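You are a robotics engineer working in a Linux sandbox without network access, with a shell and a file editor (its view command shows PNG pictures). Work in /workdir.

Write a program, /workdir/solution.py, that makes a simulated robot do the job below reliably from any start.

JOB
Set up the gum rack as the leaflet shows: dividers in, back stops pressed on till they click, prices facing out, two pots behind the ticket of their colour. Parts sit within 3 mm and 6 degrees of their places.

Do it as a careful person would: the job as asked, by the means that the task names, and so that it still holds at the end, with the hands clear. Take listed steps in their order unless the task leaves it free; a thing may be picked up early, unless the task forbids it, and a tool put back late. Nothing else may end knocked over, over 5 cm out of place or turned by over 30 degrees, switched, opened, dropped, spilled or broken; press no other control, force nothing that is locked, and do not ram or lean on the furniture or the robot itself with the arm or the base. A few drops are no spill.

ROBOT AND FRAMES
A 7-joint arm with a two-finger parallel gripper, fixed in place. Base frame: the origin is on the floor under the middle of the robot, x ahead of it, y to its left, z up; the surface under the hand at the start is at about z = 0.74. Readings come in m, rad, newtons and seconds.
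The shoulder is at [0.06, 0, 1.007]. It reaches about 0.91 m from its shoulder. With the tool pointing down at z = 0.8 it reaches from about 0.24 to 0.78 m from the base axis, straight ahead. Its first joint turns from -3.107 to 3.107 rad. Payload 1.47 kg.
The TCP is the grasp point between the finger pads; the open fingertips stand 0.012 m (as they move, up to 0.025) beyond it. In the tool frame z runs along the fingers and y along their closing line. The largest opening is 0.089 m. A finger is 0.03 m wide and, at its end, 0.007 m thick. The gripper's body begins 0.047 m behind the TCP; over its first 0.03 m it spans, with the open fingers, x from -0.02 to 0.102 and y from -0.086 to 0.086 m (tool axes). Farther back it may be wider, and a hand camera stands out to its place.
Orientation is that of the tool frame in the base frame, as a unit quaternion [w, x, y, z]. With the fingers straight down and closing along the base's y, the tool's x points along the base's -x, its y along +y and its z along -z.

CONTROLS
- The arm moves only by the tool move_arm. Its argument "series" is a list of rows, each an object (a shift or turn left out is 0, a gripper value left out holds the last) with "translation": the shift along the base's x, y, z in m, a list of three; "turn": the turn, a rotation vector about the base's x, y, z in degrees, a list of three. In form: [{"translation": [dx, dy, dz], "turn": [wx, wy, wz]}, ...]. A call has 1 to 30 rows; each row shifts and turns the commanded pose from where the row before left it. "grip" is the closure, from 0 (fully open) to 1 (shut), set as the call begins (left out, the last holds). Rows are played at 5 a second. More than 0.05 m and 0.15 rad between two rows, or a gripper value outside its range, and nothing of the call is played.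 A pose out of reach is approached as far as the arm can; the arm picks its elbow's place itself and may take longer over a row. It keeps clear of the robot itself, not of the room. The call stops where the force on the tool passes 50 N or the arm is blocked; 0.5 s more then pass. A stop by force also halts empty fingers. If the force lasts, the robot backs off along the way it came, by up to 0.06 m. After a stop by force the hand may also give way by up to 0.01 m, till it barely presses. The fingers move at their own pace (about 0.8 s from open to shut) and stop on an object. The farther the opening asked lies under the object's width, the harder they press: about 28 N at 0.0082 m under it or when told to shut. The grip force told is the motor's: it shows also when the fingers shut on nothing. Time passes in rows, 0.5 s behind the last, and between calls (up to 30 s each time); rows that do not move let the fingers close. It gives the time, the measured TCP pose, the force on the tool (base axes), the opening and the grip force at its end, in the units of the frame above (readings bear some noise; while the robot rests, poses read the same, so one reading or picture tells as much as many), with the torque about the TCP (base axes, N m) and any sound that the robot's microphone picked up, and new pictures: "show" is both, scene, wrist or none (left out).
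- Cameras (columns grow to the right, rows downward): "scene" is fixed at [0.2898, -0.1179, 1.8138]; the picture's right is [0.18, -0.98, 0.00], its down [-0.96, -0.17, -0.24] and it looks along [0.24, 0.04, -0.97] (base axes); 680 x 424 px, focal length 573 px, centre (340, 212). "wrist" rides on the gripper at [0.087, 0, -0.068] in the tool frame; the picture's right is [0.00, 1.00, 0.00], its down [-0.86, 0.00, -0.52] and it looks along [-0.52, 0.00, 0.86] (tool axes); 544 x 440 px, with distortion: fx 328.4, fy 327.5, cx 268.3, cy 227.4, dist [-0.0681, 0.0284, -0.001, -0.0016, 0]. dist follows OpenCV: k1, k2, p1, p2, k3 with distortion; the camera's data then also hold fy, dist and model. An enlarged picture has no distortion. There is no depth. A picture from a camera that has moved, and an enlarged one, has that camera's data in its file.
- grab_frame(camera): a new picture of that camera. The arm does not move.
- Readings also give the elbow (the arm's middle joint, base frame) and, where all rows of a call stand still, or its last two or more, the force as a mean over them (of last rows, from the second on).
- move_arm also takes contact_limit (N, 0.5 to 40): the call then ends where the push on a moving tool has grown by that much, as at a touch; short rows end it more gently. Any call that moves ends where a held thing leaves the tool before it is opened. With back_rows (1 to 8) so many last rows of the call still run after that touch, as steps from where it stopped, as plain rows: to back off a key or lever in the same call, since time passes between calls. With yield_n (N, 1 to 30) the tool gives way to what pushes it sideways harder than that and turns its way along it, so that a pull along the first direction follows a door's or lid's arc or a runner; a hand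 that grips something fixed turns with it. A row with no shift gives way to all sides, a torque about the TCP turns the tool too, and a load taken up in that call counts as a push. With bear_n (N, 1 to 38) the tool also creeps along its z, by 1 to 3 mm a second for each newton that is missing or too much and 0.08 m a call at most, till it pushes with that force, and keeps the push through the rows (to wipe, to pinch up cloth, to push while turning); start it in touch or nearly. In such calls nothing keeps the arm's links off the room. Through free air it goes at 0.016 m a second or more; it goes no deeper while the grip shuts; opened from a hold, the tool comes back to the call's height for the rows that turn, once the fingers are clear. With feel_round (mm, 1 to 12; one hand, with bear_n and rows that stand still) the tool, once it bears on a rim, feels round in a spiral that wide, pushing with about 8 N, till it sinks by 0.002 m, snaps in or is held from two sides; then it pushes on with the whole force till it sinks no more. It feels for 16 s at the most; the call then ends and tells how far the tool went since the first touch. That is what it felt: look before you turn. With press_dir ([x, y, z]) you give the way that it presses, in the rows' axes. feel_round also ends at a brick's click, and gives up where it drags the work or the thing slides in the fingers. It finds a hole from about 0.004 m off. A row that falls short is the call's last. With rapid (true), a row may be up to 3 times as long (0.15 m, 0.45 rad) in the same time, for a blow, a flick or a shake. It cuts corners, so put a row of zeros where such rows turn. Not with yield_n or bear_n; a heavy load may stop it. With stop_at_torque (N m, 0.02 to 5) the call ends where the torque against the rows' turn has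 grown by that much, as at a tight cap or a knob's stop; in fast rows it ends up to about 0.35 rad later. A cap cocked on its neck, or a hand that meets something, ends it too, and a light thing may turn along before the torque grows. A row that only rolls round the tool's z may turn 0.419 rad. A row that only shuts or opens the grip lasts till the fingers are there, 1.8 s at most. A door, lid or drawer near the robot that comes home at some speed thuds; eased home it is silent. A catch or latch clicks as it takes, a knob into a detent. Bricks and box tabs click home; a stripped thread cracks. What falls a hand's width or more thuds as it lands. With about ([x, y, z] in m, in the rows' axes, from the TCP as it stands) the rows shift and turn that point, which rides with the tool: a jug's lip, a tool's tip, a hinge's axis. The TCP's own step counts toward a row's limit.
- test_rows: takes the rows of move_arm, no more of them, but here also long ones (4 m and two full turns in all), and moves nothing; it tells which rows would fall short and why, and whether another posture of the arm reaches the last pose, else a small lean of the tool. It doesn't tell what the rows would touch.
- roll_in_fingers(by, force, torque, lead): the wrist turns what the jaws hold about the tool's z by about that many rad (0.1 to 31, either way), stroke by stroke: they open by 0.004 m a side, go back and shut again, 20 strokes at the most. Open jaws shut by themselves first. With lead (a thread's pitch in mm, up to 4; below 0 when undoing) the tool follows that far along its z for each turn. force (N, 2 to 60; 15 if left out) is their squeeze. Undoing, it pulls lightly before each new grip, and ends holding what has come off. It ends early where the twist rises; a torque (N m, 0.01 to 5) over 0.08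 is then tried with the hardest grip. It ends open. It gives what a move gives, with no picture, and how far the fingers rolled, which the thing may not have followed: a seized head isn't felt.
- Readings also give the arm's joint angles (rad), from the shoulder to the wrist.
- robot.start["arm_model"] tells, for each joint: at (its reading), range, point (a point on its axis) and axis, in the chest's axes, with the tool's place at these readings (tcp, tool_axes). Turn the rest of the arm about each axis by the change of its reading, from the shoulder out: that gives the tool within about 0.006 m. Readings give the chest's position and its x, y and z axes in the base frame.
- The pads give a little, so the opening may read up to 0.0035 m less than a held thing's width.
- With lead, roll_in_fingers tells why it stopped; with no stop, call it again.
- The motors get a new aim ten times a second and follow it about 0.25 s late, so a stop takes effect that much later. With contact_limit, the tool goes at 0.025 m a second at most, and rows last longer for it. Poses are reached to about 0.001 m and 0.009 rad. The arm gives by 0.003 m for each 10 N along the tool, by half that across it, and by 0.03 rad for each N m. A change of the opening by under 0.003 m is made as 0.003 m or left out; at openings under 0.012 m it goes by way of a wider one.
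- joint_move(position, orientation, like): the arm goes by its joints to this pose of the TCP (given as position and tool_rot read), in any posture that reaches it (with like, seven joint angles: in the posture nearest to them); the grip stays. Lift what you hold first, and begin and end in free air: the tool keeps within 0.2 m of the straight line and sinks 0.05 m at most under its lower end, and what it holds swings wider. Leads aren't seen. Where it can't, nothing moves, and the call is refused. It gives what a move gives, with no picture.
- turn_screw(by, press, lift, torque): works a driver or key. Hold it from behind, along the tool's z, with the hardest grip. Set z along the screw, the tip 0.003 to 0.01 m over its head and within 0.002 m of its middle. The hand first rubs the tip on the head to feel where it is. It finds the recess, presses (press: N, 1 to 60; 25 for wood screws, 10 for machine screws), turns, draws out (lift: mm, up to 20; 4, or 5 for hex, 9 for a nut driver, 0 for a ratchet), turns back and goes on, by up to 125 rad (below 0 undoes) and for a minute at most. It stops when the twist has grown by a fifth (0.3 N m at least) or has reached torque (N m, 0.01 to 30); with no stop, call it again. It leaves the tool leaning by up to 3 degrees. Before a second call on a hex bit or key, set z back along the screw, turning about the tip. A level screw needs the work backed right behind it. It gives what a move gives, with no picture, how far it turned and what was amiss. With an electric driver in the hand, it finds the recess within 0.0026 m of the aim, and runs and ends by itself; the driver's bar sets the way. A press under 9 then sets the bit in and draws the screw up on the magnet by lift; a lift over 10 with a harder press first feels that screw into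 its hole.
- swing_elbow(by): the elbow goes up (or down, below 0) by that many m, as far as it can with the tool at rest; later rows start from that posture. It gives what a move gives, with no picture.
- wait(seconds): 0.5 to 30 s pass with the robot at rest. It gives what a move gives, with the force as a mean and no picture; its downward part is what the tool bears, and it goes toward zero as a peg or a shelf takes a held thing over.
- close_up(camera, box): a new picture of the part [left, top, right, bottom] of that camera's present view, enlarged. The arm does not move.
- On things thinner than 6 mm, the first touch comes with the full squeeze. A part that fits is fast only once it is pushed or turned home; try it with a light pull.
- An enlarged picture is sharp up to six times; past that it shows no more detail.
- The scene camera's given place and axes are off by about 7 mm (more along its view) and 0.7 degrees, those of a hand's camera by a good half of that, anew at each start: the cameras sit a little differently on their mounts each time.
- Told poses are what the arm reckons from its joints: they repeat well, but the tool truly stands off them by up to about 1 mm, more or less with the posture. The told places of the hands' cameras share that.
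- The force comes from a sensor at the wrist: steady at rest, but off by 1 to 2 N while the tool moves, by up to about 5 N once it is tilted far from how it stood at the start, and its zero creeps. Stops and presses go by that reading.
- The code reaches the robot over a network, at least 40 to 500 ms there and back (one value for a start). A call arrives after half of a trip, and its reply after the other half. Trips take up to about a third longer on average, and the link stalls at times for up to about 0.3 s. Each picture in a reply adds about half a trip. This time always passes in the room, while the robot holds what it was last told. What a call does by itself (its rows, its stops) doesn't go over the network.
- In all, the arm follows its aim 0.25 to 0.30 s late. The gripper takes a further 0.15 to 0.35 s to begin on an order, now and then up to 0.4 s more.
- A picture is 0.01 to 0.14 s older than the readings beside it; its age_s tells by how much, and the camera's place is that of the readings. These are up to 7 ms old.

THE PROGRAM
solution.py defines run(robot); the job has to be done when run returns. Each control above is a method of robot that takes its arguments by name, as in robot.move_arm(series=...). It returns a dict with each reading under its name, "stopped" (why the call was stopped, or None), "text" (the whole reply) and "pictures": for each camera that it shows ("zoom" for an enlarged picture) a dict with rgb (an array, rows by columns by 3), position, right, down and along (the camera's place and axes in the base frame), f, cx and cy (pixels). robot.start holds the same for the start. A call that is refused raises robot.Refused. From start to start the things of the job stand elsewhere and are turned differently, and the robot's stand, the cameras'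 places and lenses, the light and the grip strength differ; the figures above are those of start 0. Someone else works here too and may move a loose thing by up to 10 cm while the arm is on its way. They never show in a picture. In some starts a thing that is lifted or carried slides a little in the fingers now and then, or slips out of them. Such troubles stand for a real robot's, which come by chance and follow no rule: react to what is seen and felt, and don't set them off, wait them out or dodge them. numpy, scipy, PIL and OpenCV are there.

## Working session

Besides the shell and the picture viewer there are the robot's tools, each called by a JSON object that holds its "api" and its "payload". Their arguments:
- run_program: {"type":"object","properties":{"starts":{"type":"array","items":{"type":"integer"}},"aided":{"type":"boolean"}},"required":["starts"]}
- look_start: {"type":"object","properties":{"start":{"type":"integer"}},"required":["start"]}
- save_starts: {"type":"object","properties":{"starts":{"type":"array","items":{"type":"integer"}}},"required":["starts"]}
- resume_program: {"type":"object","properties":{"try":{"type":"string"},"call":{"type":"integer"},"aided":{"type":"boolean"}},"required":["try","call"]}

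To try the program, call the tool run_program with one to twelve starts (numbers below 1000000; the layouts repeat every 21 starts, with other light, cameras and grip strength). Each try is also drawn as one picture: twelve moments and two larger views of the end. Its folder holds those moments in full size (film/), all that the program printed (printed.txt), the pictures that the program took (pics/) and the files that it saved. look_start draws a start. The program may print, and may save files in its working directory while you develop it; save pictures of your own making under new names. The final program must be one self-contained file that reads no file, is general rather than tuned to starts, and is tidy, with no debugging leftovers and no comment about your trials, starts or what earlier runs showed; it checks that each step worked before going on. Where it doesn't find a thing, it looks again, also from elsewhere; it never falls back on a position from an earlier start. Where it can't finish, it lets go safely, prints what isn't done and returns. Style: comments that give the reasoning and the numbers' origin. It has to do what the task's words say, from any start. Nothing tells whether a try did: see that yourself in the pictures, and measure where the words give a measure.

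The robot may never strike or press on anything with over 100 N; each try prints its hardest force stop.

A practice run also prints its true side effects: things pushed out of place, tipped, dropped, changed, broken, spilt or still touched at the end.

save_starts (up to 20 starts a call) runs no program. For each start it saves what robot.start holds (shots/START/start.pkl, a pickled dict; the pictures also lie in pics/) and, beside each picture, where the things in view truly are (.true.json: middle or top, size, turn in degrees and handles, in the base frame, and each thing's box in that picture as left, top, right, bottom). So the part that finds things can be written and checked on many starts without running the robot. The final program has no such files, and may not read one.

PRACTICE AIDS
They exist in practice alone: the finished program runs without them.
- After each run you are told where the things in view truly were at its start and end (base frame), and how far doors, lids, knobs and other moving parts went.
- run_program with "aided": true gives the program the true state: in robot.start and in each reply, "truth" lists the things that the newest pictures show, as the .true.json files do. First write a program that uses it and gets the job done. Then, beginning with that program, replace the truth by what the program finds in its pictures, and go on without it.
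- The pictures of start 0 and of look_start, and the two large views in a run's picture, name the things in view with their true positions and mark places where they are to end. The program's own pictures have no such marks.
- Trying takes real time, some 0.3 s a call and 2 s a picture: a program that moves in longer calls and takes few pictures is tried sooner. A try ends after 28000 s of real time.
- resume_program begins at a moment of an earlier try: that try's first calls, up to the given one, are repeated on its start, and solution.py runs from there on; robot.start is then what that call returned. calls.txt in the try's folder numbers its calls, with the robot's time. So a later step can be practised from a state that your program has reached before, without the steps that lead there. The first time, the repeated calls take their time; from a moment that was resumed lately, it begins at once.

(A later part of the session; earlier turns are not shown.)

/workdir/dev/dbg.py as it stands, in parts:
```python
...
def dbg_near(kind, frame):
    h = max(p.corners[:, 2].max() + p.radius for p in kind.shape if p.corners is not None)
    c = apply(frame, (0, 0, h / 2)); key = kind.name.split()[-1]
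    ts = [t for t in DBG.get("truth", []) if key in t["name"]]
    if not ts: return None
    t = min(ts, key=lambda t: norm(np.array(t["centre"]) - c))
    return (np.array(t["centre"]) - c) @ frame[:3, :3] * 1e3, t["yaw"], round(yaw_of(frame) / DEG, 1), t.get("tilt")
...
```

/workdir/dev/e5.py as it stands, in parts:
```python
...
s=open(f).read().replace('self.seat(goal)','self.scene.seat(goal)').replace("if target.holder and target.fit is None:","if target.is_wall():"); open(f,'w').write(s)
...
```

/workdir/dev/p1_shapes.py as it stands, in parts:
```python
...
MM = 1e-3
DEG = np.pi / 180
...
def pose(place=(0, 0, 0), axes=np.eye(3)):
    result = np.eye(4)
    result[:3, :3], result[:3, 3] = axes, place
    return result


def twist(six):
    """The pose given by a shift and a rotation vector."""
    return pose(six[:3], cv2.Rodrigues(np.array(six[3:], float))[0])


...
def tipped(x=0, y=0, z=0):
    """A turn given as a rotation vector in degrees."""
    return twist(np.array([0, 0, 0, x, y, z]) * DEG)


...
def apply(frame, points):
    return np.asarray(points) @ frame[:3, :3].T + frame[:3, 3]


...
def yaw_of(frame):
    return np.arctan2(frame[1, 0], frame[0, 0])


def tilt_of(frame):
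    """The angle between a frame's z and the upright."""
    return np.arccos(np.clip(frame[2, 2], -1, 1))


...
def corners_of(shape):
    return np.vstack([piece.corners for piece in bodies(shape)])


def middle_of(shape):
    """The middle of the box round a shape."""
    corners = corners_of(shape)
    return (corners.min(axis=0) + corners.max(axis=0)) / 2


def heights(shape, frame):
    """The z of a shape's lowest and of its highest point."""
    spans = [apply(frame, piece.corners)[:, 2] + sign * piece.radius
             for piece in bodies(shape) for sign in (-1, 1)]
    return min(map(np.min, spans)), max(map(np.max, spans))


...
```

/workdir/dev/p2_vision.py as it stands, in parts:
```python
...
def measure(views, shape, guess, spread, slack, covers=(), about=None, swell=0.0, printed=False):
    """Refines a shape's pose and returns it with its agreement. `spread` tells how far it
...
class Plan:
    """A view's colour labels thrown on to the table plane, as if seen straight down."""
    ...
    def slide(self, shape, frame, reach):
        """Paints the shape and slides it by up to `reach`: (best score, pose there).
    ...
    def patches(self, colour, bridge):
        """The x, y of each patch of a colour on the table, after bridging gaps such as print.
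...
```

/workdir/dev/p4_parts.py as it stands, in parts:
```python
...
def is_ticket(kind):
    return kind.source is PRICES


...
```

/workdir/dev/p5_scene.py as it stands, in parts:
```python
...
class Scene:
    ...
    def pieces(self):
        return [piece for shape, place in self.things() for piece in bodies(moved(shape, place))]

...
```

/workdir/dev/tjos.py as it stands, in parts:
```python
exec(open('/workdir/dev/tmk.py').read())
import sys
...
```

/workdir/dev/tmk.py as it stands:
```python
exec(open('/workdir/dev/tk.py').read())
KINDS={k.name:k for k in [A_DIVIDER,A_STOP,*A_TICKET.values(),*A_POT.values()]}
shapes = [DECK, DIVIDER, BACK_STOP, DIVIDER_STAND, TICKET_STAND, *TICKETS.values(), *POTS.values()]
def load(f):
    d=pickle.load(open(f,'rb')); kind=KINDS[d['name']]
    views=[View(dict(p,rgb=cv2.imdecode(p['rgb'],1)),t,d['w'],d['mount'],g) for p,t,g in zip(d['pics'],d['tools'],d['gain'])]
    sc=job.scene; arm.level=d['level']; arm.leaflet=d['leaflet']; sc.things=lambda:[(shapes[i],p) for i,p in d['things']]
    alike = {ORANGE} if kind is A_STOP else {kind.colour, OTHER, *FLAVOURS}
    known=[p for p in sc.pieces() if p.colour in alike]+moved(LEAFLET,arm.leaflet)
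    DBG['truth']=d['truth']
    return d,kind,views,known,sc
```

```bash
cd /workdir/dev && cat p2_vision.py
```

```text
# ---------------------------------------------------------------- pictures

# Pictures are scaled until the blue table top has this colour, which undoes light and cast.
TABLE_COLOUR = np.array([100.0, 130.0, 160.0])
# Label: ranges of hue (degrees), saturation and value after that scaling. Later ones win.
COLOURS = {TABLE: ((195, 225), (0.24, 0.53), (0.2, 2)),
           WHITE: ((0, 360), (0, 0.2), (0.45, 2)),
           DARK: ((0, 360), (0, 0.26), (0, 0.43)),
           WOOD: ((24, 50), (0.18, 0.56), (0.15, 2)),
           ORANGE: ((5, 29), (0.48, 1), (0.15, 2)),
           MINT: ((90, 176), (0.33, 1), (0.12, 2)),
           PEACH: ((312, 359), (0.27, 1), (0.2, 2)),
           BLUEBERRY: ((208, 240), (0.53, 1), (0.2, 2))}


def table_gain(rgb):
    """The factors that give the table its set colour; None if too little of it shows."""
    hue, saturation, _ = cv2.split(cv2.cvtColor(rgb.astype(np.float32), cv2.COLOR_RGB2HSV))
    table = (hue > 185) & (hue < 235) & (saturation > 0.22) & (saturation < 0.55)
    if table.mean() < 0.08:
        return None
    pixels = rgb[table]
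    lit = pixels[pixels[:, 2] >= np.percentile(pixels[:, 2], 30)]
    return TABLE_COLOUR / np.median(lit, axis=0)


class View:
    """A picture of the hand camera, with the tool's pose and opening when it was taken."""

    def __init__(self, picture, tool, opening, mount, gain, load=()):
        self.tool, self.opening, self.camera = tool, opening, tool @ mount
        self.focal = np.array([picture["f"], picture.get("fy") or picture["f"]])
        self.middle = np.array([picture["cx"], picture["cy"]]) - 0.5    # told from a pixel's corner
        self.lens = picture.get("dist")
        rgb = picture["rgb"].astype(np.float32)
        self.size = np.array(rgb.shape[1::-1])
        # The root evens out the noise, so that edges on the black deck count as well.
        self.tones = cv2.GaussianBlur(np.sqrt(rgb * gain.astype(np.float32) + 4), (0, 0), 0.7)
        hsv = cv2.cvtColor(np.maximum(self.tones ** 2 - 4, 0) / 255, cv2.COLOR_RGB2HSV)
        self.labels = np.zeros(rgb.shape[:2], np.uint8)
        for label, ranges in COLOURS.items():
            low, high = np.array(ranges, float).T
            self.labels[cv2.inRange(hsv, low, high) > 0] = label
        # What is in the way in front of the camera, in the tool frame, and where that shows.
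        self.in_hand = finger_shape(opening) + list(load)
        self.blanked = self.blank(self.labels, moved(self.in_hand, tool))
        self.rgb, self.picture, self.gain = picture["rgb"], picture, gain  #DBG

    @property
    def eye(self):
        return self.camera[:3, 3]

    def pixels(self, points):
        """Where points given in the camera's frame show."""
        ray = np.clip(points[..., :2] / np.maximum(points[..., 2:], 1e-3), -1.5, 1.5)
        if self.lens is not None:
            k1, k2, p1, p2, k3 = self.lens
            x, y = ray[..., 0], ray[..., 1]
            r = x * x + y * y
            scale = 1 + r * (k1 + r * (k2 + r * k3))
            ray = np.stack([x * scale + 2 * p1 * x * y + p2 * (r + 2 * x * x),
                            y * scale + p1 * (r + 2 * y * y) + 2 * p2 * x * y], axis=-1)
        return ray * self.focal + self.middle

    def blank(self, labels, shape):
        """A copy of the labels with UNSEEN wherever a shape in the base frame shows."""
        labels, to_camera = labels.copy(), inv(self.camera)
        for piece in bodies(shape):
            points = apply(to_camera, np.vstack([piece.corners, piece.points]))
            points = points[points[:, 2] > 0.01]
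            if len(points):
                hull = cv2.convexHull(self.pixels(points).round().astype(np.int32))
                cv2.fillConvexPoly(labels, hull, UNSEEN)
                cv2.polylines(labels, [hull], True, UNSEEN, 7)
        return labels

    def labels_at(self, points, ignoring=()):
        """The colour labels at points in the base frame; UNSEEN behind the hand, and where
        the pieces to be ignored show."""
        labels = self.blank(self.blanked, ignoring)
        spots = self.pixels(apply(inv(self.camera), points)).round().astype(int)
        inside = ((spots >= 0) & (spots < self.size)).all(axis=-1)
        spots = np.clip(spots, 0, self.size - 1)
        return np.where(inside, labels[spots[..., 1], spots[..., 0]], UNSEEN).astype(np.uint8)


def sample(image, spots, method):
    spots = spots.astype(np.float32)
    return cv2.remap(image, spots[..., 0], spots[..., 1], method, borderMode=cv2.BORDER_REPLICATE)


# ---------------------------------------------------------------- measuring by edges

# Seen at under 27 degrees (this sine), the deck's black sides mirror the table, and so vanish.
GLANCING = 0.45
# Slopes of tone in two pixels: what stands out from the grain, and what is plainly an edge.
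GRAIN, PLAIN = 0.25, 0.6


class Sight:
    """A shape in a view. place(x) is its pose in the camera's frame for the unknowns x;
    covers are pieces in the shape's own frame that may hide some of it. On a `printed` face
    the label is far sharper than the outline, so there all plain edges count alike."""

    def __init__(self, view, shape, place, covers=(), printed=False):
        self.view, self.shape, self.place, self.covers = view, shape, place, list(covers)
        self.sharpest = PLAIN if printed else np.inf

    def outline(self, eye):
        """Visible outline points, the edges' ways, the ways out and the colours within."""
        found = []
        for piece in self.shape:
            sight = unit(eye - piece.points)
            least = GLANCING if piece.colour == DARK else 0
            left, right = ((normals * sight).sum(axis=1) > least
                           for normals in (piece.left, piece.right))
            edge = left != right
            out = unit(np.cross(piece.ways, sight))
            out[((piece.left + piece.right) * out).sum(axis=1) < 0] *= -1
            points = piece.points + piece.radius * out
            points, ways, out = points[edge], piece.ways[edge], out[edge]
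            # A drawn line lies on a face, so it is tested from just in front of that.
            probes = points + unit(eye - points) * (MM if piece.planes is None else 0)
            seen = np.ones(len(points), bool)
            for others, margin in ((self.shape, 0.2 * MM), (self.covers, 1.2 * MM)):
                for other in others:
                    if other is not piece:
                        seen[seen] = ~other.hides(probes[seen], eye, margin)
            found.append((points[seen], ways[seen], out[seen], np.full(seen.sum(), piece.colour)))
        return [np.concatenate(column) for column in zip(*found)]

    def match(self, x, slack):
        """Looks across the outline, up to `slack` to each side, for the picture's edges."""
        view, place = self.view, self.place(x)
        points, ways, out, colours = self.outline(inv(place)[:3, 3])
        spots = view.pixels(apply(place, points))
        keep = ((spots > 5) & (spots < view.size - 6)).all(axis=1)
        points, ways, out, colours, spots = (a[keep] for a in (points, ways, out, colours, spots))
        self.points, self.edges, self.across = points, spots, np.zeros_like(spots)
        self.clear, self.scale, self.reach = np.zeros(len(points), bool), 1.0, 2.0
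        if not len(points):
            return
        along, outwards = (unit(view.pixels(apply(place, points + 1e-4 * way)) - spots)
                           for way in (ways, out))
        across = along[:, ::-1] * (1, -1)
        across[(outwards * across).sum(axis=1) < 0] *= -1
        self.scale = view.focal[0] / np.median(apply(place, points)[:, 2])      # pixels a metre
        self.reach = np.clip(slack * self.scale, 2, 40)
        steps = np.arange(-np.ceil(self.reach) - 3, np.ceil(self.reach) + 3.1, 0.5)
        lines = spots[:, None] + steps[:, None] * across[:, None]
        tones = np.mean([sample(view.tones, lines + k * along[:, None], cv2.INTER_CUBIC)
                         for k in range(-2, 3)], axis=0)
        slope = norm(tones[:, 6:-4] - tones[:, 4:-6], axis=2)
        # An edge with the piece's colour inside and another outside is the likelier one.
        own = sample(view.labels, lines, cv2.INTER_NEAREST) == colours[:, None]
        likely = np.where(colours[:, None] == OTHER, 1, 0.25 + 0.75 * (own[:, :-10] & ~own[:, 10:]))
        steps = steps[5:-5]
        peaks = (slope[:, 1:-1] >= slope[:, :-2]) & (slope[:, 1:-1] > slope[:, 2:])
        likely *= np.exp(-0.5 * (steps / self.reach) ** 2)
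        worth = peaks * (np.minimum(slope, self.sharpest) * likely)[:, 1:-1]
        best, rows = worth.argmax(axis=1) + 1, np.arange(len(points))
        before, top, after = (slope[rows, best + k] for k in (-1, 0, 1))
        offset = steps[best] + 0.25 * (before - after) / np.minimum(before - 2 * top + after, -1e-9)
        self.clear = (top > GRAIN) & (worth.max(axis=1) > 0)
        self.edges = spots + np.where(self.clear, offset, 0)[:, None] * across
        self.across = across

    def misses(self, x):
        spots = self.view.pixels(apply(self.place(x), self.points))
        return ((spots - self.edges) * self.across).sum(axis=1)

    def agreement(self, x):
        """The share of the outline that lies on an edge; 0 if next to none is in view."""
        near = np.abs(self.misses(x)) < max(1.0, 0.3 * MM * self.scale)
        return (near & self.clear).mean() if len(near) >= 20 else 0.0


def fit(sights, spread, slack, swell=0.0):
    """The unknowns (expected to be 0, give or take `spread`) that lay the outlines on the
    edges. The search narrows from `slack` down to 0.3 mm. An outline may show wider or
    narrower all round by about `swell`, which would otherwise be taken for depth."""
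    spread = np.array(spread, float)
    x, free = np.zeros(len(spread)), np.eye(len(spread))
    for reach in np.geomspace(slack, 0.3 * MM, 6):
        for sight in sights:
            sight.match(x, reach)
        for _ in range(3):
            normal, pull = free.copy(), -x / spread
            for sight in sights:
                miss = sight.misses(x)
                rates = np.array([sight.misses(x + 1e-5 * step) - miss for step in free]).T
                rates *= spread / 1e-5
                # Neighbouring points err together, so each counts as if 1.2 pixels unsure.
                weight = sight.clear / (1 + (miss / max(0.5, sight.reach / 4)) ** 2) / 1.2 ** 2
                share = weight / (weight.sum() + 1 / ((swell * sight.scale) ** 2 + 1e-12))
                weighted = (rates - share @ rates).T * weight
                normal += weighted @ rates
                pull -= weighted @ miss
            x = x + np.linalg.solve(normal, pull) * spread
    return x


def higher_than(pieces, level):
    return [piece for piece in bodies(pieces) if piece.corners[:, 2].max() > level + 3 * MM]


def measure(views, shape, guess, spread, slack, covers=(), about=None, swell=0.0, printed=False):
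    """Refines a shape's pose and returns it with its agreement. `spread` tells how far it
    may shift and turn in the frame `about`, by default its own. All is in the base frame."""
    about = guess if about is None else about
    covers = higher_than(covers, heights(shape, guess)[0])      # what it stands on cannot hide it
    shape, sights = moved(shape, inv(about) @ guess), []
    for view in views:
        start = inv(view.camera) @ about
        sights.append(Sight(view, shape, lambda x, start=start: start @ twist(x),
                            moved(moved(view.in_hand, view.tool) + covers, inv(about)), printed))
    x = fit(sights, spread, slack, swell)
    counts = np.array([len(sight.points) for sight in sights]) + 1e-9
    agreement = np.average([sight.agreement(x) for sight in sights], weights=counts)
    dbg_fit(sights, x, agreement)  #DBG
    return about @ twist(x) @ inv(about) @ guess, agreement


# ---------------------------------------------------------------- finding by colours

class Plan:
    """A view's colour labels thrown on to the table plane, as if seen straight down."""

    def __init__(self, view, level, middle=None, half=0.5, cell=2 * MM, ignoring=()):
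        self.eye, self.level, self.cell = view.eye, level, cell
        self.corner = (view.eye[:2] if middle is None else np.asarray(middle)) - half
        ticks = np.arange(0, 2 * half, cell)
        xs, ys = np.meshgrid(self.corner[0] + ticks, self.corner[1] + ticks)
        self.labels = view.labels_at(np.dstack([xs, ys, np.full_like(xs, level)]), ignoring)

    def cells(self, points):
        """Where points above the table show in the plan."""
        stretch = (self.eye[2] - self.level) / np.maximum(self.eye[2] - points[..., 2:], 0.02)
        return (self.eye[:2] + (points[..., :2] - self.eye[:2]) * stretch - self.corner) / self.cell

    def place(self, cell, height):
        """The x, y of the point at this height over the table that shows in the cell."""
        shrink = 1 - height / (self.eye[2] - self.level)
        return self.eye[:2] + (self.corner + np.asarray(cell) * self.cell - self.eye[:2]) * shrink

    def slide(self, shape, frame, reach):
        """Paints the shape and slides it by up to `reach`: (best score, pose there).
        Each colour scores where it is painted and counts against it just round that."""
        pieces = sorted(bodies(shape), key=lambda piece: (piece.corners @ frame[2, :3]).max())
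        outlines = [self.cells(apply(frame, piece.corners)) for piece in pieces]
        low = np.floor(np.vstack(outlines).min(axis=0)).astype(int) - 5
        size = np.ceil(np.vstack(outlines).max(axis=0)).astype(int) + 6 - low
        if size.max() > 600:
            return -1.0, frame
        painted = np.full(size[::-1], UNSEEN, np.uint8)
        for piece, outline in zip(pieces, outlines):
            hull = cv2.convexHull(((outline - low) * 16).round().astype(np.int32))
            cv2.fillConvexPoly(painted, hull, piece.colour, shift=4)
        reach = int(np.ceil(reach / self.cell))
        window = cv2.warpAffine(self.labels, np.c_[np.eye(2), reach - low], tuple(size + 2 * reach),
                                flags=cv2.INTER_NEAREST, borderValue=UNSEEN)
        score = total = 0.0
        for colour in set(np.unique(painted)) - {OTHER, UNSEEN}:
            own = (painted == colour).astype(np.float32)
            ring = cv2.dilate(own, np.ones((7, 7), np.uint8)) * (1 - own) * (painted != OTHER)
            share = np.sqrt(own.sum())          # so that small marks like the studs count too
            seen = ((window == colour) + 0.4 * (window == UNSEEN)).astype(np.float32)
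            kernel = (own / own.sum() - 0.7 * ring / max(ring.sum(), 1)).astype(np.float32)
            score = score + share * cv2.matchTemplate(seen, kernel, cv2.TM_CCORR)
            total += share
        _, best, _, spot = cv2.minMaxLoc(score / total)
        height = apply(frame, np.vstack([p.corners for p in pieces]).mean(axis=0))[2] - self.level
        shift = self.place(np.array(spot) - reach, height) - self.place((0, 0), height)
        return best, flat(*shift) @ frame

    def refine(self, shape, frame, turns, reach):
        """(score, pose) near `frame`, for each of the few best turns about the upright.
        Squarish things look much alike from several sides, so the edges decide later."""
        def spun(start, angle):
            return flat(*start[:3, 3], angle) @ pose(axes=start[:3, :3])

        tried = [self.slide(shape, spun(frame, angle), reach) for angle in turns]
        scores = np.array([score for score, _ in tried])
        peaks = (scores >= np.roll(scores, 1)) & (scores >= np.roll(scores, -1))
        peaks &= scores > 0.6 * scores.max()
        found = []
        for score, frame in sorted(itertools.compress(tried, peaks), key=lambda item: -item[0])[:4]:
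            for step in (4 * DEG, 1.5 * DEG) if score > 0.2 and len(turns) > 1 else ():
                score, frame = max((self.slide(shape, spun(frame, k * step), 8 * MM)
                                    for k in range(-2, 3)), key=lambda item: item[0])
            found.append((score, frame))
        return found

    def find(self, shape, colour, size, height, turns):
        """(score, pose) wherever a shape may be. It is about `size` across, and its main
        `colour` is centred `height` over the table."""
        width = int(size / self.cell) | 1
        density = cv2.GaussianBlur((self.labels == colour).astype(np.float32), (0, 0), width / 4)
        found = []
        for _ in range(14):
            _, peak, _, spot = cv2.minMaxLoc(density)
            if peak < 0.22:
                break
            cv2.circle(density, spot, int(0.8 * width), 0, -1)
            guess = flat(*self.place(spot, height), self.level)
            found += self.refine(shape, guess, turns, 0.45 * size)
        return [item for item in found if item[0] > 0.35]

    def patches(self, colour, bridge):
        """The x, y of each patch of a colour on the table, after bridging gaps such as print.
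        The least area is that of a ticket seen edge on."""
        kernel = np.ones((int(bridge / self.cell) | 1,) * 2, np.uint8)
        mask = cv2.morphologyEx((self.labels == colour).astype(np.uint8), cv2.MORPH_CLOSE, kernel)
        table = cv2.morphologyEx((self.labels == TABLE).astype(np.uint8), cv2.MORPH_OPEN,
                                 np.ones((5, 5)))
        if not table.any():
            return []
        self.labels[mask > 0] = colour
        top = cv2.convexHull(cv2.findNonZero(table))
        _, _, stats, middles = cv2.connectedComponentsWithStats(mask)
        return [self.corner + middle * self.cell
                for area, middle in zip(stats[1:, cv2.CC_STAT_AREA], middles[1:])
                if area * self.cell ** 2 > 150 * MM ** 2
                and cv2.pointPolygonTest(top, tuple(middle), False) > 0]


def crossing(plans, points):
    """Where the lines from the plans' eyes through the points come nearest to each other,
    and by how much they miss. A slight pull towards the points copes with parallel lines."""
    across = [np.eye(3) * 1.001 - np.outer(*[unit(point - plan.eye)] * 2)
              for plan, point in zip(plans, points)]
    place = np.linalg.solve(sum(across), sum(a @ point for a, point in zip(across, points)))
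    return place, np.mean([norm(a @ (place - point)) for a, point in zip(across, points)])


# Ways to lie, 20 to 30 degrees apart; they include lying on each side of a box.
ATTITUDES = [tipped(z=yaw) @ tipped(y=pitch) @ tipped(x=roll)
             for yaw in range(0, 360, 20) for pitch in range(-90, 91, 30)
             for roll in range(0, 360 if abs(pitch) < 90 else 1, 30)]


def attitudes(plans, shape, centre):
    """Yields (score, pose), likeliest first, for a shape that lies anyhow near `centre`."""
    middle, corners = middle_of(shape), corners_of(shape)

    def tried(turn, centre, reach):
        slid = [plan.slide(shape, pose(centre) @ turn @ pose(-middle), reach) for plan in plans]
        centre, miss = crossing(plans, [apply(frame, middle) for _, frame in slid])
        sunk = plans[0].level - centre[2] - apply(turn, corners - middle)[:, 2].min()
        return np.mean([score for score, _ in slid]) - 15 * miss - 10 * max(0, sunk), turn, centre

    # Turns that give the same set of corners look the same, and are tried once.
    turns = {np.sort((apply(turn, corners - middle) @ (1, 2.7, 7.3) / MM).round()).tobytes(): turn
             for turn in ATTITUDES}
    # A part that is perched higher looks larger, so the first round serves to find its height.
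    for _ in range(2):
        ranked = sorted((tried(turn, centre, 24 * MM) for turn in turns.values()),
                        key=lambda item: -item[0])[:50]
        centre = np.mean([place for _, _, place in ranked], axis=0)
    for best in ranked:
        for angle in (8, 8, 4, 2):
            for step in np.vstack([np.eye(3), -np.eye(3)]) * angle:
                best = max(best, tried(tipped(*step) @ best[1], best[2], 8 * MM),
                           key=lambda item: item[0])
        yield best[0], pose(best[2]) @ best[1] @ pose(-middle)


def distinct(scored, spacing):
    """Of (score, pose) pairs closer together than `spacing`, only the best."""
    kept = []
    for item in sorted(scored, key=lambda item: -item[0]):
        if all(apart(item[1], other[1]) > spacing for other in kept):
            kept.append(item)
    return kept


def find_leaflet(views, level):
    """The leaflet's pose (y away from the robot) and the length of foot that was seen.
    Its foot is the longest straight border between a large white patch and the table."""
    border = []
    for view in views:
        plan = Plan(view, level)
        white = (plan.labels == WHITE).astype(np.uint8)
        for cleaning in (cv2.MORPH_CLOSE, cv2.MORPH_OPEN):
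            white = cv2.morphologyEx(white, cleaning, np.ones((5, 5)))
        _, patches, stats, _ = cv2.connectedComponentsWithStats(white)
        large = (white > 0) & (stats[patches, cv2.CC_STAT_AREA] * plan.cell ** 2 > 0.008)
        inner = cv2.erode(large.astype(np.uint8), np.ones((3, 3))) > 0
        by_table = cv2.dilate((plan.labels == TABLE).astype(np.uint8), np.ones((7, 7))) > 0
        rows, columns = np.nonzero(large & ~inner & by_table)
        border.append(plan.corner + np.c_[columns, rows] * plan.cell)
    border = np.vstack(border)
    border = border[norm(border, axis=1) < 1.2]
    best = np.zeros((0, 2))
    for first, second in np.random.default_rng(0).choice(border, (400, 2)) if len(border) else []:
        normal = unit((second - first)[::-1] * (1, -1))
        if norm(second - first) > 0.08 and abs(normal @ unit(first + second)) > 0.6:
            on_line = border[np.abs((border - first) @ normal) < 5 * MM]
            best = max(best, on_line, key=len)
    if len(best) < 50:
        return None, 0.0
    middle = best.mean(axis=0)
    way = np.linalg.svd(best - middle, full_matrices=False)[2][0]
    way *= np.sign(way[0] * middle[1] - way[1] * middle[0])
    low, high = np.percentile((best - middle) @ way, (0.5, 99.5))
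    return flat(*(middle + way * (low + high) / 2), level, np.arctan2(way[1], way[0])), high - low


def read_lanes(view, leaflet):
    """The flavours from left to right in the leaflet's last panel, the rack from above."""
    across, up = np.meshgrid(np.arange(0.1, 0.22, MM), np.arange(0.01, 0.11, MM))
    labels = view.labels_at(apply(leaflet, np.stack(
        [across, up * np.sin(LEAFLET_LEAN), up * np.cos(LEAFLET_LEAN)], axis=-1)))
    # Each flavour has two drawn caps of about 140 square mm; lanes are drawn 27 mm apart.
    if any((labels == colour).sum() < 120 for colour in FLAVOURS):
        return None
    places = {colour: np.median(across[labels == colour]) for colour in FLAVOURS}
    order = sorted(places, key=places.get)
    gaps = np.diff([places[colour] for colour in order])
    return order if (np.abs(gaps - 27 * MM) < 7 * MM).all() else None
```

```bash
cd /workdir/dev && cat tk.py ed.py && ls /tmp/base*.pkl && sed -n 1,293p p1_shapes.py | grep -n "class Clutter" && sed -n '/^class Clutter/,/^# ----/p' p1_shapes.py && sed -n '/^DIVIDER = /,/^POTS/p' p1_shapes.py && sed -n '/    def view(/,/^    def [a-z_]*(.*$/p' p3_arm.py
```

```text
import pickle,types,time,glob
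exec(''.join(open(f'/workdir/dev/{n}.py').read() for n in ('p1_shapes','p2_vision','p3_arm','p4_parts','p5_scene','p6_job','dbg')))
np.set_printoptions(precision=2,suppress=True,linewidth=150)
rb=types.SimpleNamespace(start=pickle.load(open('/workdir/shots/3/start.pkl','rb')))
job=Job(rb); arm=job.arm
def sub(f,a,b):
    s=open(f).read(); assert s.count(a)==1,(f,a,s.count(a)); open(f,'w').write(s.replace(a,b))
def between(f,a,b,new):
    s=open(f).read(); i=s.index(a); j=s.index(b,i) if b else len(s); open(f,'w').write(s[:i]+new+s[j:])
/tmp/base0.pkl
/tmp/base1.pkl
203:class Clutter:
class Clutter:
    """What stands on the table, for telling how much room a move leaves."""

    def __init__(self, pieces):
        self.pieces, self.points = pieces, edge_points(pieces, 3 * MM)
        self.lows = np.array([piece.corners.min(axis=0) for piece in pieces])
        self.highs = np.array([piece.corners.max(axis=0) for piece in pieces])

    def room(self, shape, frame, enough=6 * MM):
        """How far a shape at this pose stays from it all, counted up to `enough`."""
        room = enough
        for piece in bodies(shape):
            corners = apply(frame, piece.corners)
            low, high = corners.min(axis=0) - enough, corners.max(axis=0) + enough
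            near = np.flatnonzero(((self.lows < high) & (self.highs > low)).all(axis=1))
            if len(near):
                points = self.points[((self.points > low) & (self.points < high)).all(axis=1)]
                room = min(room, gap([piece], apply(inv(frame), points)),
                           gap([self.pieces[i] for i in near], corners))
        return room


# Every shape has its origin in the middle of its underside. The deck's front is towards -y.
LANES = (-62, 0, 62)
NOTCHES = (-93, -31, 31, 93)
FLOOR, STUD_TOP, RAIL_TOP = 10, 18, 24.1
SEAT = 11.3                 # the height at which parts come to rest on the deck, by touch
DECK = ([block((-103.9, 103.9), (-96.45, 96.45), (0, FLOOR), DARK),
         block((-103.9, 103.9), (-96.45, -72.7), (FLOOR, RAIL_TOP), DARK),
         block((-103.9, 103.9), (77.6, 96.45), (FLOOR, RAIL_TOP), DARK)]
        + [block((x - 3.95, x + 3.95), (46.6, 64.45), (FLOOR, STUD_TOP), WHITE) for x in LANES]
        + [rim(x, 23.7, -90.1, -84.95, RAIL_TOP) for x in LANES]
        + [rim(x, 2.6, *ys, RAIL_TOP, closed=False)
           for x in NOTCHES for ys in ((-72.7, -81.3), (77.6, 86.25))])

# Flat parts lie along x, and the fingers close on them along y.
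DIVIDER = [solid([(side * x, y, z) for side in (-1, 1) for y in (-1.7, 1.7)
                  for x, z in [(82.65, 0.3)] + [(71.15 + 11.5 * np.cos(a), 32.2 + 11.5 * np.sin(a))
                                                for a in np.linspace(0, np.pi / 2, 5)]],
                 WHITE, 0.3)]
BACK_STOP = ([block((-22, 22), (-20.5, -15.55), (0, 62), ORANGE, 1.5),
              block((-21.9, 21.9), (-15.55, 20.4), (0, 11), ORANGE, 0.3),
              rim(0, 4.6, -7, 12, 11)]
             + [solid([(side * x, y, z) for x in (17.7, 20.5)
                       for y, z in ((-15.55, 11), (14.2, 11), (-15.55, 35.7))], ORANGE)
                for side in (-1, 1)])
TICKETS = {colour: [block((-23, 23), (-2, 2), (0, 48), colour, 0.8)]   # price towards -y
           for colour in (*FLAVOURS, OTHER)}
POTS = {colour: [turned([(23.5, 0), (25.2, 2), (25.2, 10)], WHITE),
                 turned([(25.35, 10), (25.35, 49)], colour),
                 turned([(25.2, 49), (25.2, 52.3), (23, 55.8), (17.3, 64)], WHITE),
                 turned([(17.3, 64), (17.3, 79.4), (16.3, 80.4)], colour)] for colour in FLAVOURS}

LABEL_HALF, LABEL_FOOT, LABEL_TOP = 20, 17, 45                         # a ticket's price label

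# The wooden stands in which dividers and tickets come, and their slots (12 mm deep).
DIVIDER_STAND = [block((-92.2, 92.2), (-67.2, 67.2), (0, 22.4), WOOD, 0.5)]
DIVIDER_SLOTS = [flat(0, y * MM, 10 * MM) for y in (-51, -17, 17, 51)]
TICKET_STAND = [block((-35, 35), (-70, 70), (0, 22.3), WOOD, 0.5)]
TICKET_SLOTS = [flat(0, y * MM, 10 * MM) for y in (-48, 0, 48)]

# The leaflet: an A3 card that leans back by 30 degrees, origin in the middle of its foot.
# All under and behind it counts as solid.
LEAFLET_LEAN = 30 * DEG
LEAFLET = [solid([(x, y, z) for x in (-210, 210)
                  for y, z in ((0, 0), (150, 260), (300, 260), (300, 0))], WHITE)]


def finger_reach(opening):
    """How far the tips stand beyond the TCP: the linkage swings them along an arc."""
    return 24.2 * MM - 2.6 * (opening - 18 * MM) ** 2


def finger_shape(opening):
    """Fingers, their thicker roots and the knuckles, in the tool frame, a little too large."""
    gap, tip = opening / 2 / MM, finger_reach(opening) / MM
    return [block((-depth, depth), (side * inner, side * outer), (tip - back, tip - front), DARK)
            for side in (-1, 1)
            for depth, inner, outer, front, back in ((16, gap, gap + 6.5, 0, 45),
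                                                     (14, gap, gap + 12, 16, 45),
                                                     (21, gap - 3, gap + 22, 35, 75))]


# The tip and the outer edge of each shut finger, on the side that faces the camera.
SHUT_FINGERS = [drawn([(15, side * y, z) for y, z in path], (1, 0, 0))
                for side in (-1, 1) for path in (((1.5, 23.4), (5.6, 23.4)), ((6, 22.4), (6, 9)))]
# The gripper's body, its camera and the arm's last link, as the robot's description bounds them.
HAND_BODY = [block((-25, 25), (-86, 86), (-77, -47), DARK),
             block((0, 105), (-35, 35), (-125, -47), DARK),
             solid([(50 * np.cos(a), 50 * np.sin(a), z)
                    for a in np.arange(0, 360, 30) * DEG for z in (-77, -300)], DARK)]
DIVIDER = [solid([(side * x, y, z) for side in (-1, 1) for y in (-1.7, 1.7)
                  for x, z in [(82.65, 0.3)] + [(71.15 + 11.5 * np.cos(a), 32.2 + 11.5 * np.sin(a))
                                                for a in np.linspace(0, np.pi / 2, 5)]],
                 WHITE, 0.3)]
BACK_STOP = ([block((-22, 22), (-20.5, -15.55), (0, 62), ORANGE, 1.5),
              block((-21.9, 21.9), (-15.55, 20.4), (0, 11), ORANGE, 0.3),
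              rim(0, 4.6, -7, 12, 11)]
             + [solid([(side * x, y, z) for x in (17.7, 20.5)
                       for y, z in ((-15.55, 11), (14.2, 11), (-15.55, 35.7))], ORANGE)
                for side in (-1, 1)])
TICKETS = {colour: [block((-23, 23), (-2, 2), (0, 48), colour, 0.8)]   # price towards -y
           for colour in (*FLAVOURS, OTHER)}
POTS = {colour: [turned([(23.5, 0), (25.2, 2), (25.2, 10)], WHITE),
    def view(self, target, distance=0.3, sides=(), zoom=1.0):
        """A picture with the point `target` a little above its middle, if possible taken
        well from one of the `sides` (level directions from the target). Edges that chance to
        line up would mislead again, so a second look is taken from elsewhere."""
        ray = self.mount[:3, :3] @ unit(np.array([0, -0.15, 1]))
        ahead = flat(*-(self.mount[:3, 3] + distance * ray))
        options = []
        for turn, lean in itertools.product(np.arange(-150, 151, 15) * DEG,
                                            np.arange(0, 61, 10) * DEG):
            tool = hand(target, self.azimuth(target) + turn, lean) @ ahead
            cost = 0.1 * abs(turn + self.joints[6]) + 0.1 * abs(turn) + lean * (0.5 + abs(turn))
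            if len(sides):
                cost += 10 * max(0.0, 0.42 - max(-np.dot(sides, tool[:3, :3] @ ray)))
            cost += sum(apart(tool @ self.mount, other) < 0.03 for other in self.viewpoints)
            options.append((cost, tool))
        _, tool = easiest(options, lambda tool: self.strain(self.aloft(tool))
                          + 20 * norm(step_between(tool, self.aloft(tool))))
        if tool is None:
            raise Trouble("it cannot be looked at")
        self.viewpoints.append(tool @ self.mount)
        return self.go_and_look(tool, zoom, target)
```

```bash
cd /workdir/dev && export OMP_NUM_THREADS=1 OPENBLAS_NUM_THREADS=1 && python3 - <<'E'
import pickle,numpy as np
r={}
for i in (0,1): r.update(pickle.load(open(f'/tmp/base{i}.pkl','rb')))
print(len(r))
import collections
c=collections.Counter()
for f,v in sorted(r.items()):
    a=max(v['fits'],key=lambda x:x[2]+0.5*x[1])[2] if v['fits'] else 0
    e=None if v['near'] is None else np.linalg.norm(v['near'][0])
    k=v['name'].split()[-1]
    c[(k, 'hi' if a>=0.85 else 'mid' if a>=0.7 else 'lo' if a>=0.55 else 'none', None if e is None else 'ok' if e<4 else 'off')]+=1
for k in sorted(c,key=str): print(k,c[k])
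print(np.mean([v['time'] for v in r.values()]))
E
```

```text
613
('divider', 'hi', 'off') 6
('divider', 'hi', 'ok') 169
('divider', 'lo', 'off') 6
('divider', 'lo', 'ok') 3
('divider', 'lo', None) 1
('divider', 'mid', 'off') 3
('divider', 'mid', 'ok') 36
('divider', 'none', None) 5
('pot', 'hi', 'ok') 24
('pot', 'mid', 'ok') 6
('stop', 'hi', 'off') 65
('stop', 'hi', 'ok') 18
('stop', 'mid', 'off') 2
('stop', 'mid', 'ok') 3
('ticket', 'hi', 'off') 1
('ticket', 'hi', 'ok') 235
('ticket', 'mid', 'off') 3
('ticket', 'mid', 'ok') 27
5.7062518724502445
```

```bash
cd /workdir/dev && export OMP_NUM_THREADS=1 OPENBLAS_NUM_THREADS=1 && cat > tjos2.py <<'E'
exec(open('/workdir/dev/tmk.py').read())
import sys
r={}
for i in (0,1): r.update(pickle.load(open(f'/tmp/base{i}.pkl','rb')))
todo=[]
for f,v in sorted(r.items()):
    a=max(v['fits'],key=lambda x:x[2]+0.5*x[1])[2] if v['fits'] else 0
    if a<0.8: todo.append(f)
log=lambda *a:None
out={}
for f in todo[int(sys.argv[1])::2]:
    v=r[f]; d,kind,views,known,sc=load(f); t0=time.process_time()
    level, middle, covers = arm.level, middle_of(kind.shape), sc.pieces()
    plans = [Plan(view, level, d['centre'][:2], 0.2, ignoring=known) for view in views]
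    for plan in plans if is_ticket(kind) else ():
        plan.patches(kind.colour, 28 * MM)
    def fitted(guess):
        for slack in (6*MM,2*MM):
            guess,a=measure(views, kind.shape, guess, (5*MM,)*3+(0.1,)*3, slack, covers, pose(apply(guess, middle)), printed=is_ticket(kind))
        return a*(heights(kind.shape,guess)[0]>level-3*MM),guess
    col=lambda p: np.mean([plan.slide(kind.shape,p,2*MM)[0] for plan in plans])
    fits=sorted([(a+0.5*s,a,p) for p,s,a in v['fits'] if heights(kind.shape,p)[0]>level-3*MM],key=lambda x:-x[0])
    if not fits: continue
    size=np.ptp(corners_of(kind.shape),axis=0)
    arms=np.array([max(size[1],size[2]),max(size[0],size[2]),max(size[0],size[1])])/2
    steps=[twist(s*e) for e in np.diag(np.r_[[7*MM]*3,7*MM/arms]) for s in (-1,1)]+[tipped(x=180),tipped(y=180)]
    res=[]
    for _,a,p in fits[:3]:
        for _ in range(3):
            b,q=max((fitted(p@pose(middle)@s@pose(-middle)) for s in steps),key=lambda x:x[0])
            if b<a+0.02: break
            a,p=b,q
            if a>0.85: break
        res.append((a,p))
        if a>0.85: break
    def desc(a,p):
        n=dbg_near(kind,p)
        return f"a{a:.2f} c{col(p):.2f} e{norm(n[0]) if n else -1:.0f} t{tilt_of(p)/DEG:.0f}"
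    n=dbg_near(kind,fits[0][2])
    print(f[14:-4].replace('start','').replace('stray',''),kind.name[-7:],'T',n and n[3],'|',desc(*fits[0][1:]),'->',' ; '.join(desc(*x) for x in res),round(time.process_time()-t0),flush=True)
E
(python3 tjos2.py 0 > o1.txt 2>&1 & python3 tjos2.py 1 > o2.txt 2>&1; wait); cat o1.txt o2.txt | sort
```

```text
016_66/006 divider T 0 | a0.70 c0.20 e16 t131 -> a0.70 c0.20 e16 t131 ; a0.65 c0.19 e18 t48 ; a0.67 c0.20 e22 t108 13
017_63/004 divider T 21 | a0.77 c0.88 e1 t20 -> a0.77 c0.88 e1 t20 ; a0.76 c0.88 e1 t20 ; a0.77 c0.88 e1 t20 10
017_63/010 divider T 21 | a0.74 c0.88 e2 t20 -> a0.74 c0.88 e2 t20 ; a0.74 c0.88 e2 t20 ; a0.74 c0.88 e2 t20 13
017_64/002 divider T 29 | a0.77 c0.60 e1 t29 -> a0.77 c0.60 e1 t29 ; a0.77 c0.60 e1 t29 ; a0.77 c0.60 e1 t29 16
017_64/006 divider T 8 | a0.73 c0.52 e1 t173 -> a0.80 c0.53 e1 t7 ; a0.80 c0.53 e1 t7 ; a0.80 c0.53 e1 t7 17
017_64/010 divider T 8 | a0.67 c0.21 e22 t93 -> a0.76 c0.18 e14 t99 ; a0.89 c0.30 e1 t7 7
017_64/011 divider T 8 | a0.49 c0.25 e17 t124 -> a0.71 c0.22 e23 t57 ; a0.83 c0.30 e1 t173 ; a0.57 c0.19 e18 t23 23
017_64/012 divider T 8 | a0.76 c0.22 e13 t81 -> a0.76 c0.22 e13 t81 ; a0.69 c0.20 e20 t54 ; a0.73 c0.23 e17 t100 15
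017_64/014 divider T 6 | a0.79 c0.44 e2 t5 -> a0.79 c0.44 e2 t5 ; a0.79 c0.44 e2 t5 ; a0.79 c0.44 e2 t5 11
017_64/015 divider T 5 | a0.31 c0.10 e130 t149 -> a0.31 c0.10 e130 t149 ; a0.28 c0.10 e110 t142 ; a0.33 c0.10 e119 t93 17
017_64/016 divider T 5 | a0.17 c0.15 e258 t101 -> a0.29 c0.13 e254 t89 ; a0.16 c0.16 e256 t87 ; a0.29 c0.14 e254 t89 11
017_64/017 divider T 0 | a0.70 c0.24 e12 t15 -> a0.87 c0.26 e2 t5 5
017_64/020 divider T 0 | a0.56 c0.28 e15 t60 -> a0.56 c0.28 e15 t60 ; a0.68 c0.20 e16 t61 ; a0.55 c0.30 e34 t23 15
017_64/035 divider T 11 | a0.40 c0.42 e31 t165 -> a0.68 c0.50 e6 t164 ; a0.53 c0.21 e17 t26 ; a0.51 c0.33 e47 t152 22
017_64/036 divider T 0 | a0.51 c0.16 e18 t114 -> a0.65 c0.12 e17 t69 ; a0.75 c0.12 e19 t64 ; a0.69 c0.17 e16 t122 17
017_64/037 divider T 11 | a0.75 c0.76 e6 t164 -> a0.75 c0.76 e6 t164 ; a0.75 c0.76 e6 t164 ; a0.75 c0.79 e5 t164 13
017_64/038 divider T 11 | a0.77 c0.75 e3 t17 -> a0.80 c0.75 e3 t17 ; a0.78 c0.76 e3 t17 ; a0.78 c0.76 e3 t17 24
017_64/039 divider T 45 | a0.62 c0.83 e2 t123 -> a0.83 c0.72 e1 t44 ; a0.83 c0.72 e1 t44 ; a0.63 c0.83 e2 t123 22
017_64/040 divider T 0 | a0.66 c0.72 e2 t2 -> a0.91 c0.67 e1 t1 6
017_67/018 divider T 90 | a0.78 c0.96 e1 t91 -> a0.78 c0.96 e1 t91 ; a0.78 c0.96 e1 t91 ; a0.78 c0.96 e1 t91 9
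019_87/001 int pot T 91 | a0.76 c0.56 e2 t90 -> a0.76 c0.56 e2 t90 ; a0.77 c0.57 e2 t90 ; a0.76 c0.57 e2 t90 17
020_90/019  ticket T 53 | a0.75 c0.94 e2 t52 -> a0.75 c0.94 e2 t52 ; a0.75 c0.94 e2 t52 ; a0.75 c0.94 e2 t52 8
022_66/006 divider T 90 | a0.76 c0.91 e1 t90 -> a0.76 c0.91 e1 t90 ; a0.76 c0.91 e1 t90 ; a0.76 c0.91 e1 t90 9
022_93/021 divider T 90 | a0.79 c0.92 e0 t85 -> a0.79 c0.92 e0 t85 ; a0.79 c0.92 e0 t85 ; a0.79 c0.92 e0 t85 9
022_94/012 divider T 90 | a0.78 c0.86 e2 t84 -> a0.78 c0.86 e2 t84 ; a0.80 c0.86 e2 t84 ; a0.85 c0.78 e5 t65 12
022_94/019 divider T 90 | a0.79 c0.88 e2 t96 -> a0.98 c0.87 e1 t90 5
024_129/003 ck stop T 0 | a0.77 c0.84 e1 t1 -> a0.77 c0.84 e1 t1 ; a0.77 c0.83 e1 t1 ; a0.76 c0.83 e1 t1 19
024_129/005  ticket T 5 | a0.79 c0.56 e2 t90 -> a0.79 c0.56 e2 t90 ; a0.89 c0.55 e1 t175 4
027_138/016  ticket T 15 | a0.80 c0.81 e1 t165 -> a0.80 c0.81 e1 t165 ; a0.83 c0.80 e1 t165 ; a0.80 c0.81 e1 t165 10
029_19/002  ticket T 90 | a0.64 c0.52 e16 t93 -> a0.64 c0.52 e16 t93 ; a0.70 c0.51 e22 t84 ; a0.62 c0.51 e13 t141 14
029_19/009  ticket T 90 | a0.65 c0.57 e17 t104 -> a0.67 c0.59 e16 t75 ; a0.62 c0.59 e17 t142 ; a0.68 c0.51 e21 t92 14
029_19/010  ticket T 90 | a0.75 c0.41 e3 t87 -> a0.90 c0.40 e1 t91 2
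041_271/001 divider T 9 | a0.58 c0.40 e7 t172 -> a0.97 c0.43 e1 t9 5
041_271/002 divider T 9 | a0.69 c0.54 e17 t165 -> a0.69 c0.54 e17 t165 ; a0.73 c0.21 e19 t44 ; a0.70 c0.21 e19 t136 10
041_271/003 divider T 8 | a0.52 c0.25 e14 t148 -> a0.65 c0.26 e13 t29 ; a0.53 c0.23 e47 t178 ; a0.70 c0.18 e17 t59 17
041_271/004 divider T 8 | a0.66 c0.49 e4 t3 -> a0.79 c0.49 e2 t2 ; a0.63 c0.03 e13 t138 ; a0.36 c0.13 e68 t172 15
```

```bash
cd /workdir/dev && export OMP_NUM_THREADS=1 OPENBLAS_NUM_THREADS=1 && cat > trel.py <<'E'
exec(open('/workdir/dev/tmk.py').read())
fs=['016_start66/stray006']+[f'017_start64/stray0{i:02d}' for i in (2,6,10,11,12,14,17,20,35,36,37,39,40)]+[f'041_start271/stray00{i}' for i in (1,2,3,4)]+['029_start19/stray002','029_start19/stray009']
for f in fs:
    d=pickle.load(open(f'/workdir/runs/{f}.pkl','rb'))
    key=d['name'].split()[-1]
    sh=3 if key=='divider' else 4
    stand=[p for i,p in d['things'] if i==sh][0]; deck=[p for i,p in d['things'] if i==0][0]
    known=[apply(p,middle_of(shapes[i])) for i,p in d['things'] if (i==1 if key=='divider' else 5<=i<9)]
    ts=[t for t in d['truth'] if key in t['name'] and 'stand' not in t['name'] and 'rack' not in t['name']]
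    ts=[t for t in ts if min([norm(np.array(t['centre'])-k) for k in known],default=1)>0.008]
    st=[t for t in d['truth'] if ('stand' in t['name'] or 'holder' in t['name'])]
    print(f[:3],f[-3:],'centre',(apply(inv(stand),d['centre'])*1e3).round(),'standoff',[round(norm(np.array(t['centre'][:2])-stand[:2,3])*1e3) for t in st],[( (apply(inv(stand),np.array(t['centre']))*1e3).round(), round((t['yaw']-yaw_of(stand)/DEG+90)%180-90),t.get('tilt')) for t in ts], 'known',[int(round(apply(inv(stand),k)[1]*1e3)) for k in known if norm(k-stand[:3,3])<0.1])
print([t['name'] for t in d['truth']])
E
python3 trel.py
```

```text
016 006 centre [-42.  39.  15.] standoff [] [(array([-4., 67., 32.]), 83, 0), (array([-8., 34., 32.]), 83, 0), (array([-12.,   0.,  32.]), 83, 0), (array([ 59., -93.,   2.]), 86, 90)] known [-17, 17, 51]
017 002 centre [-41. -38.  16.] standoff [] [(array([-21., -40.,  42.]), 89, 29)] known [-51, 17, 51]
017 006 centre [-22. -18.  16.] standoff [] [(array([-25.,  66.,  33.]), 87, 0), (array([-26.,  34.,  33.]), 87, 7), (array([-50., -35.,  45.]), 87, 8), (array([-28., -39.,  32.]), 87, 8)] known [-51, 17, 51]
017 010 centre [-90.  73.  16.] standoff [] [(array([-24.,  59.,  33.]), 87, 8), (array([-25.,  25.,  33.]), 87, 5), (array([-49., -38.,  45.]), 87, 5), (array([-28., -43.,  32.]), 87, 5)] known [-51, 17, 51]
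017 011 centre [-74.  73.  16.] standoff [] [(array([-24.,  59.,  33.]), 87, 8), (array([-26.,  27.,  33.]), 87, 0), (array([-49., -38.,  45.]), 87, 5), (array([-28., -43.,  32.]), 87, 5)] known [-51, 17, 51]
017 012 centre [-86.  74.  16.] standoff [] [(array([-24.,  59.,  33.]), 87, 8), (array([-26.,  27.,  33.]), 87, 0), (array([-49., -38.,  45.]), 87, 5), (array([-28., -43.,  32.]), 87, 5)] known [-51, 17, 51]
017 014 centre [-114.  -14.   16.] standoff [] [(array([-25.,  60.,  33.]), 87, 5), (array([-26.,  27.,  33.]), 87, 0), (array([-49., -38.,  45.]), 87, 6), (array([-28., -43.,  32.]), 87, 5)] known [-51, 17, 51]
017 017 centre [ 3. 30. 16.] standoff [] [(array([-25.,  60.,  33.]), 87, 5), (array([-26.,  27.,  33.]), 87, 0), (array([-49., -38.,  45.]), 87, 6), (array([-28., -43.,  32.]), 87, 5)] known [-51, 17, 51]
017 020 centre [-47.  70.  16.] standoff [] [(array([-24.,  62.,  33.]), 87, 0), (array([-26.,  27.,  33.]), 87, 0), (array([-49., -39.,  45.]), 87, 6), (array([-28., -43.,  32.]), 87, 6)] known [-51, 17, 51]
017 035 centre [-97. -31.  16.] standoff [] [(array([ 34., -69.,  23.]), 90, 11), (array([ 59., -73.,  23.]), 90, 11)] known [17]
017 036 centre [-54.  67.  16.] standoff [] [(array([ 34., -69.,  23.]), 90, 11), (array([ 59., -73.,  23.]), 90, 11)] known [17]
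017 037 centre [ 46. -71.  16.] standoff [] [(array([ 34., -69.,  23.]), 90, 11), (array([ 59., -73.,  23.]), 90, 11)] known [17]
017 039 centre [ 46. -77.  16.] standoff [] [(array([ 34., -74.,  17.]), 90, 45), (array([ 60., -80.,  17.]), 90, 45)] known [17]
017 040 centre [ 46. -61.  16.] standoff [] [(array([ 35., -70.,  23.]), 90, 0), (array([ 59., -74.,  23.]), 90, 0)] known [17]
041 001 centre [-17. -49.  15.] standoff [] [(array([  1., -49.,  39.]), 90, 9)] known [-17, 17, 51]
041 002 centre [-27. -42.  15.] standoff [] [(array([  2., -48.,  39.]), 90, 9)] known [-17, 17, 51]
041 003 centre [-150.   23.   15.] standoff [] [(array([-63.,  67.,  33.]), 61, 0), (array([-79.,  38.,  33.]), 62, 0), (array([-95.,   9.,  33.]), 61, 8), (array([-113.,  -20.,   33.]), 61, 6)] known [-17, 17, 51]
041 004 centre [-47. -34.  15.] standoff [] [(array([-63.,  67.,  33.]), 61, 0), (array([-79.,  38.,  33.]), 62, 0), (array([-95.,   9.,  33.]), 61, 8), (array([-113.,  -20.,   33.]), 61, 6)] known [-17, 17, 51]
029 002 centre [-259.  156.   16.] standoff [] [(array([-265.,  171.,   14.]), 24, 90)] known []
029 009 centre [-260.  157.   16.] standoff [] [(array([-265.,  172.,   14.]), 24, 90)] known []
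['lane deck', 'lane divider', 'lane divider', 'lane divider', 'lane divider', 'mint price ticket', 'mint gum pot', 'mint gum pot', 'peach price ticket', 'peach gum pot', 'peach gum pot', 'blueberry price ticket', 'blueberry gum pot', 'blueberry gum pot', 'back stop', 'back stop']
```

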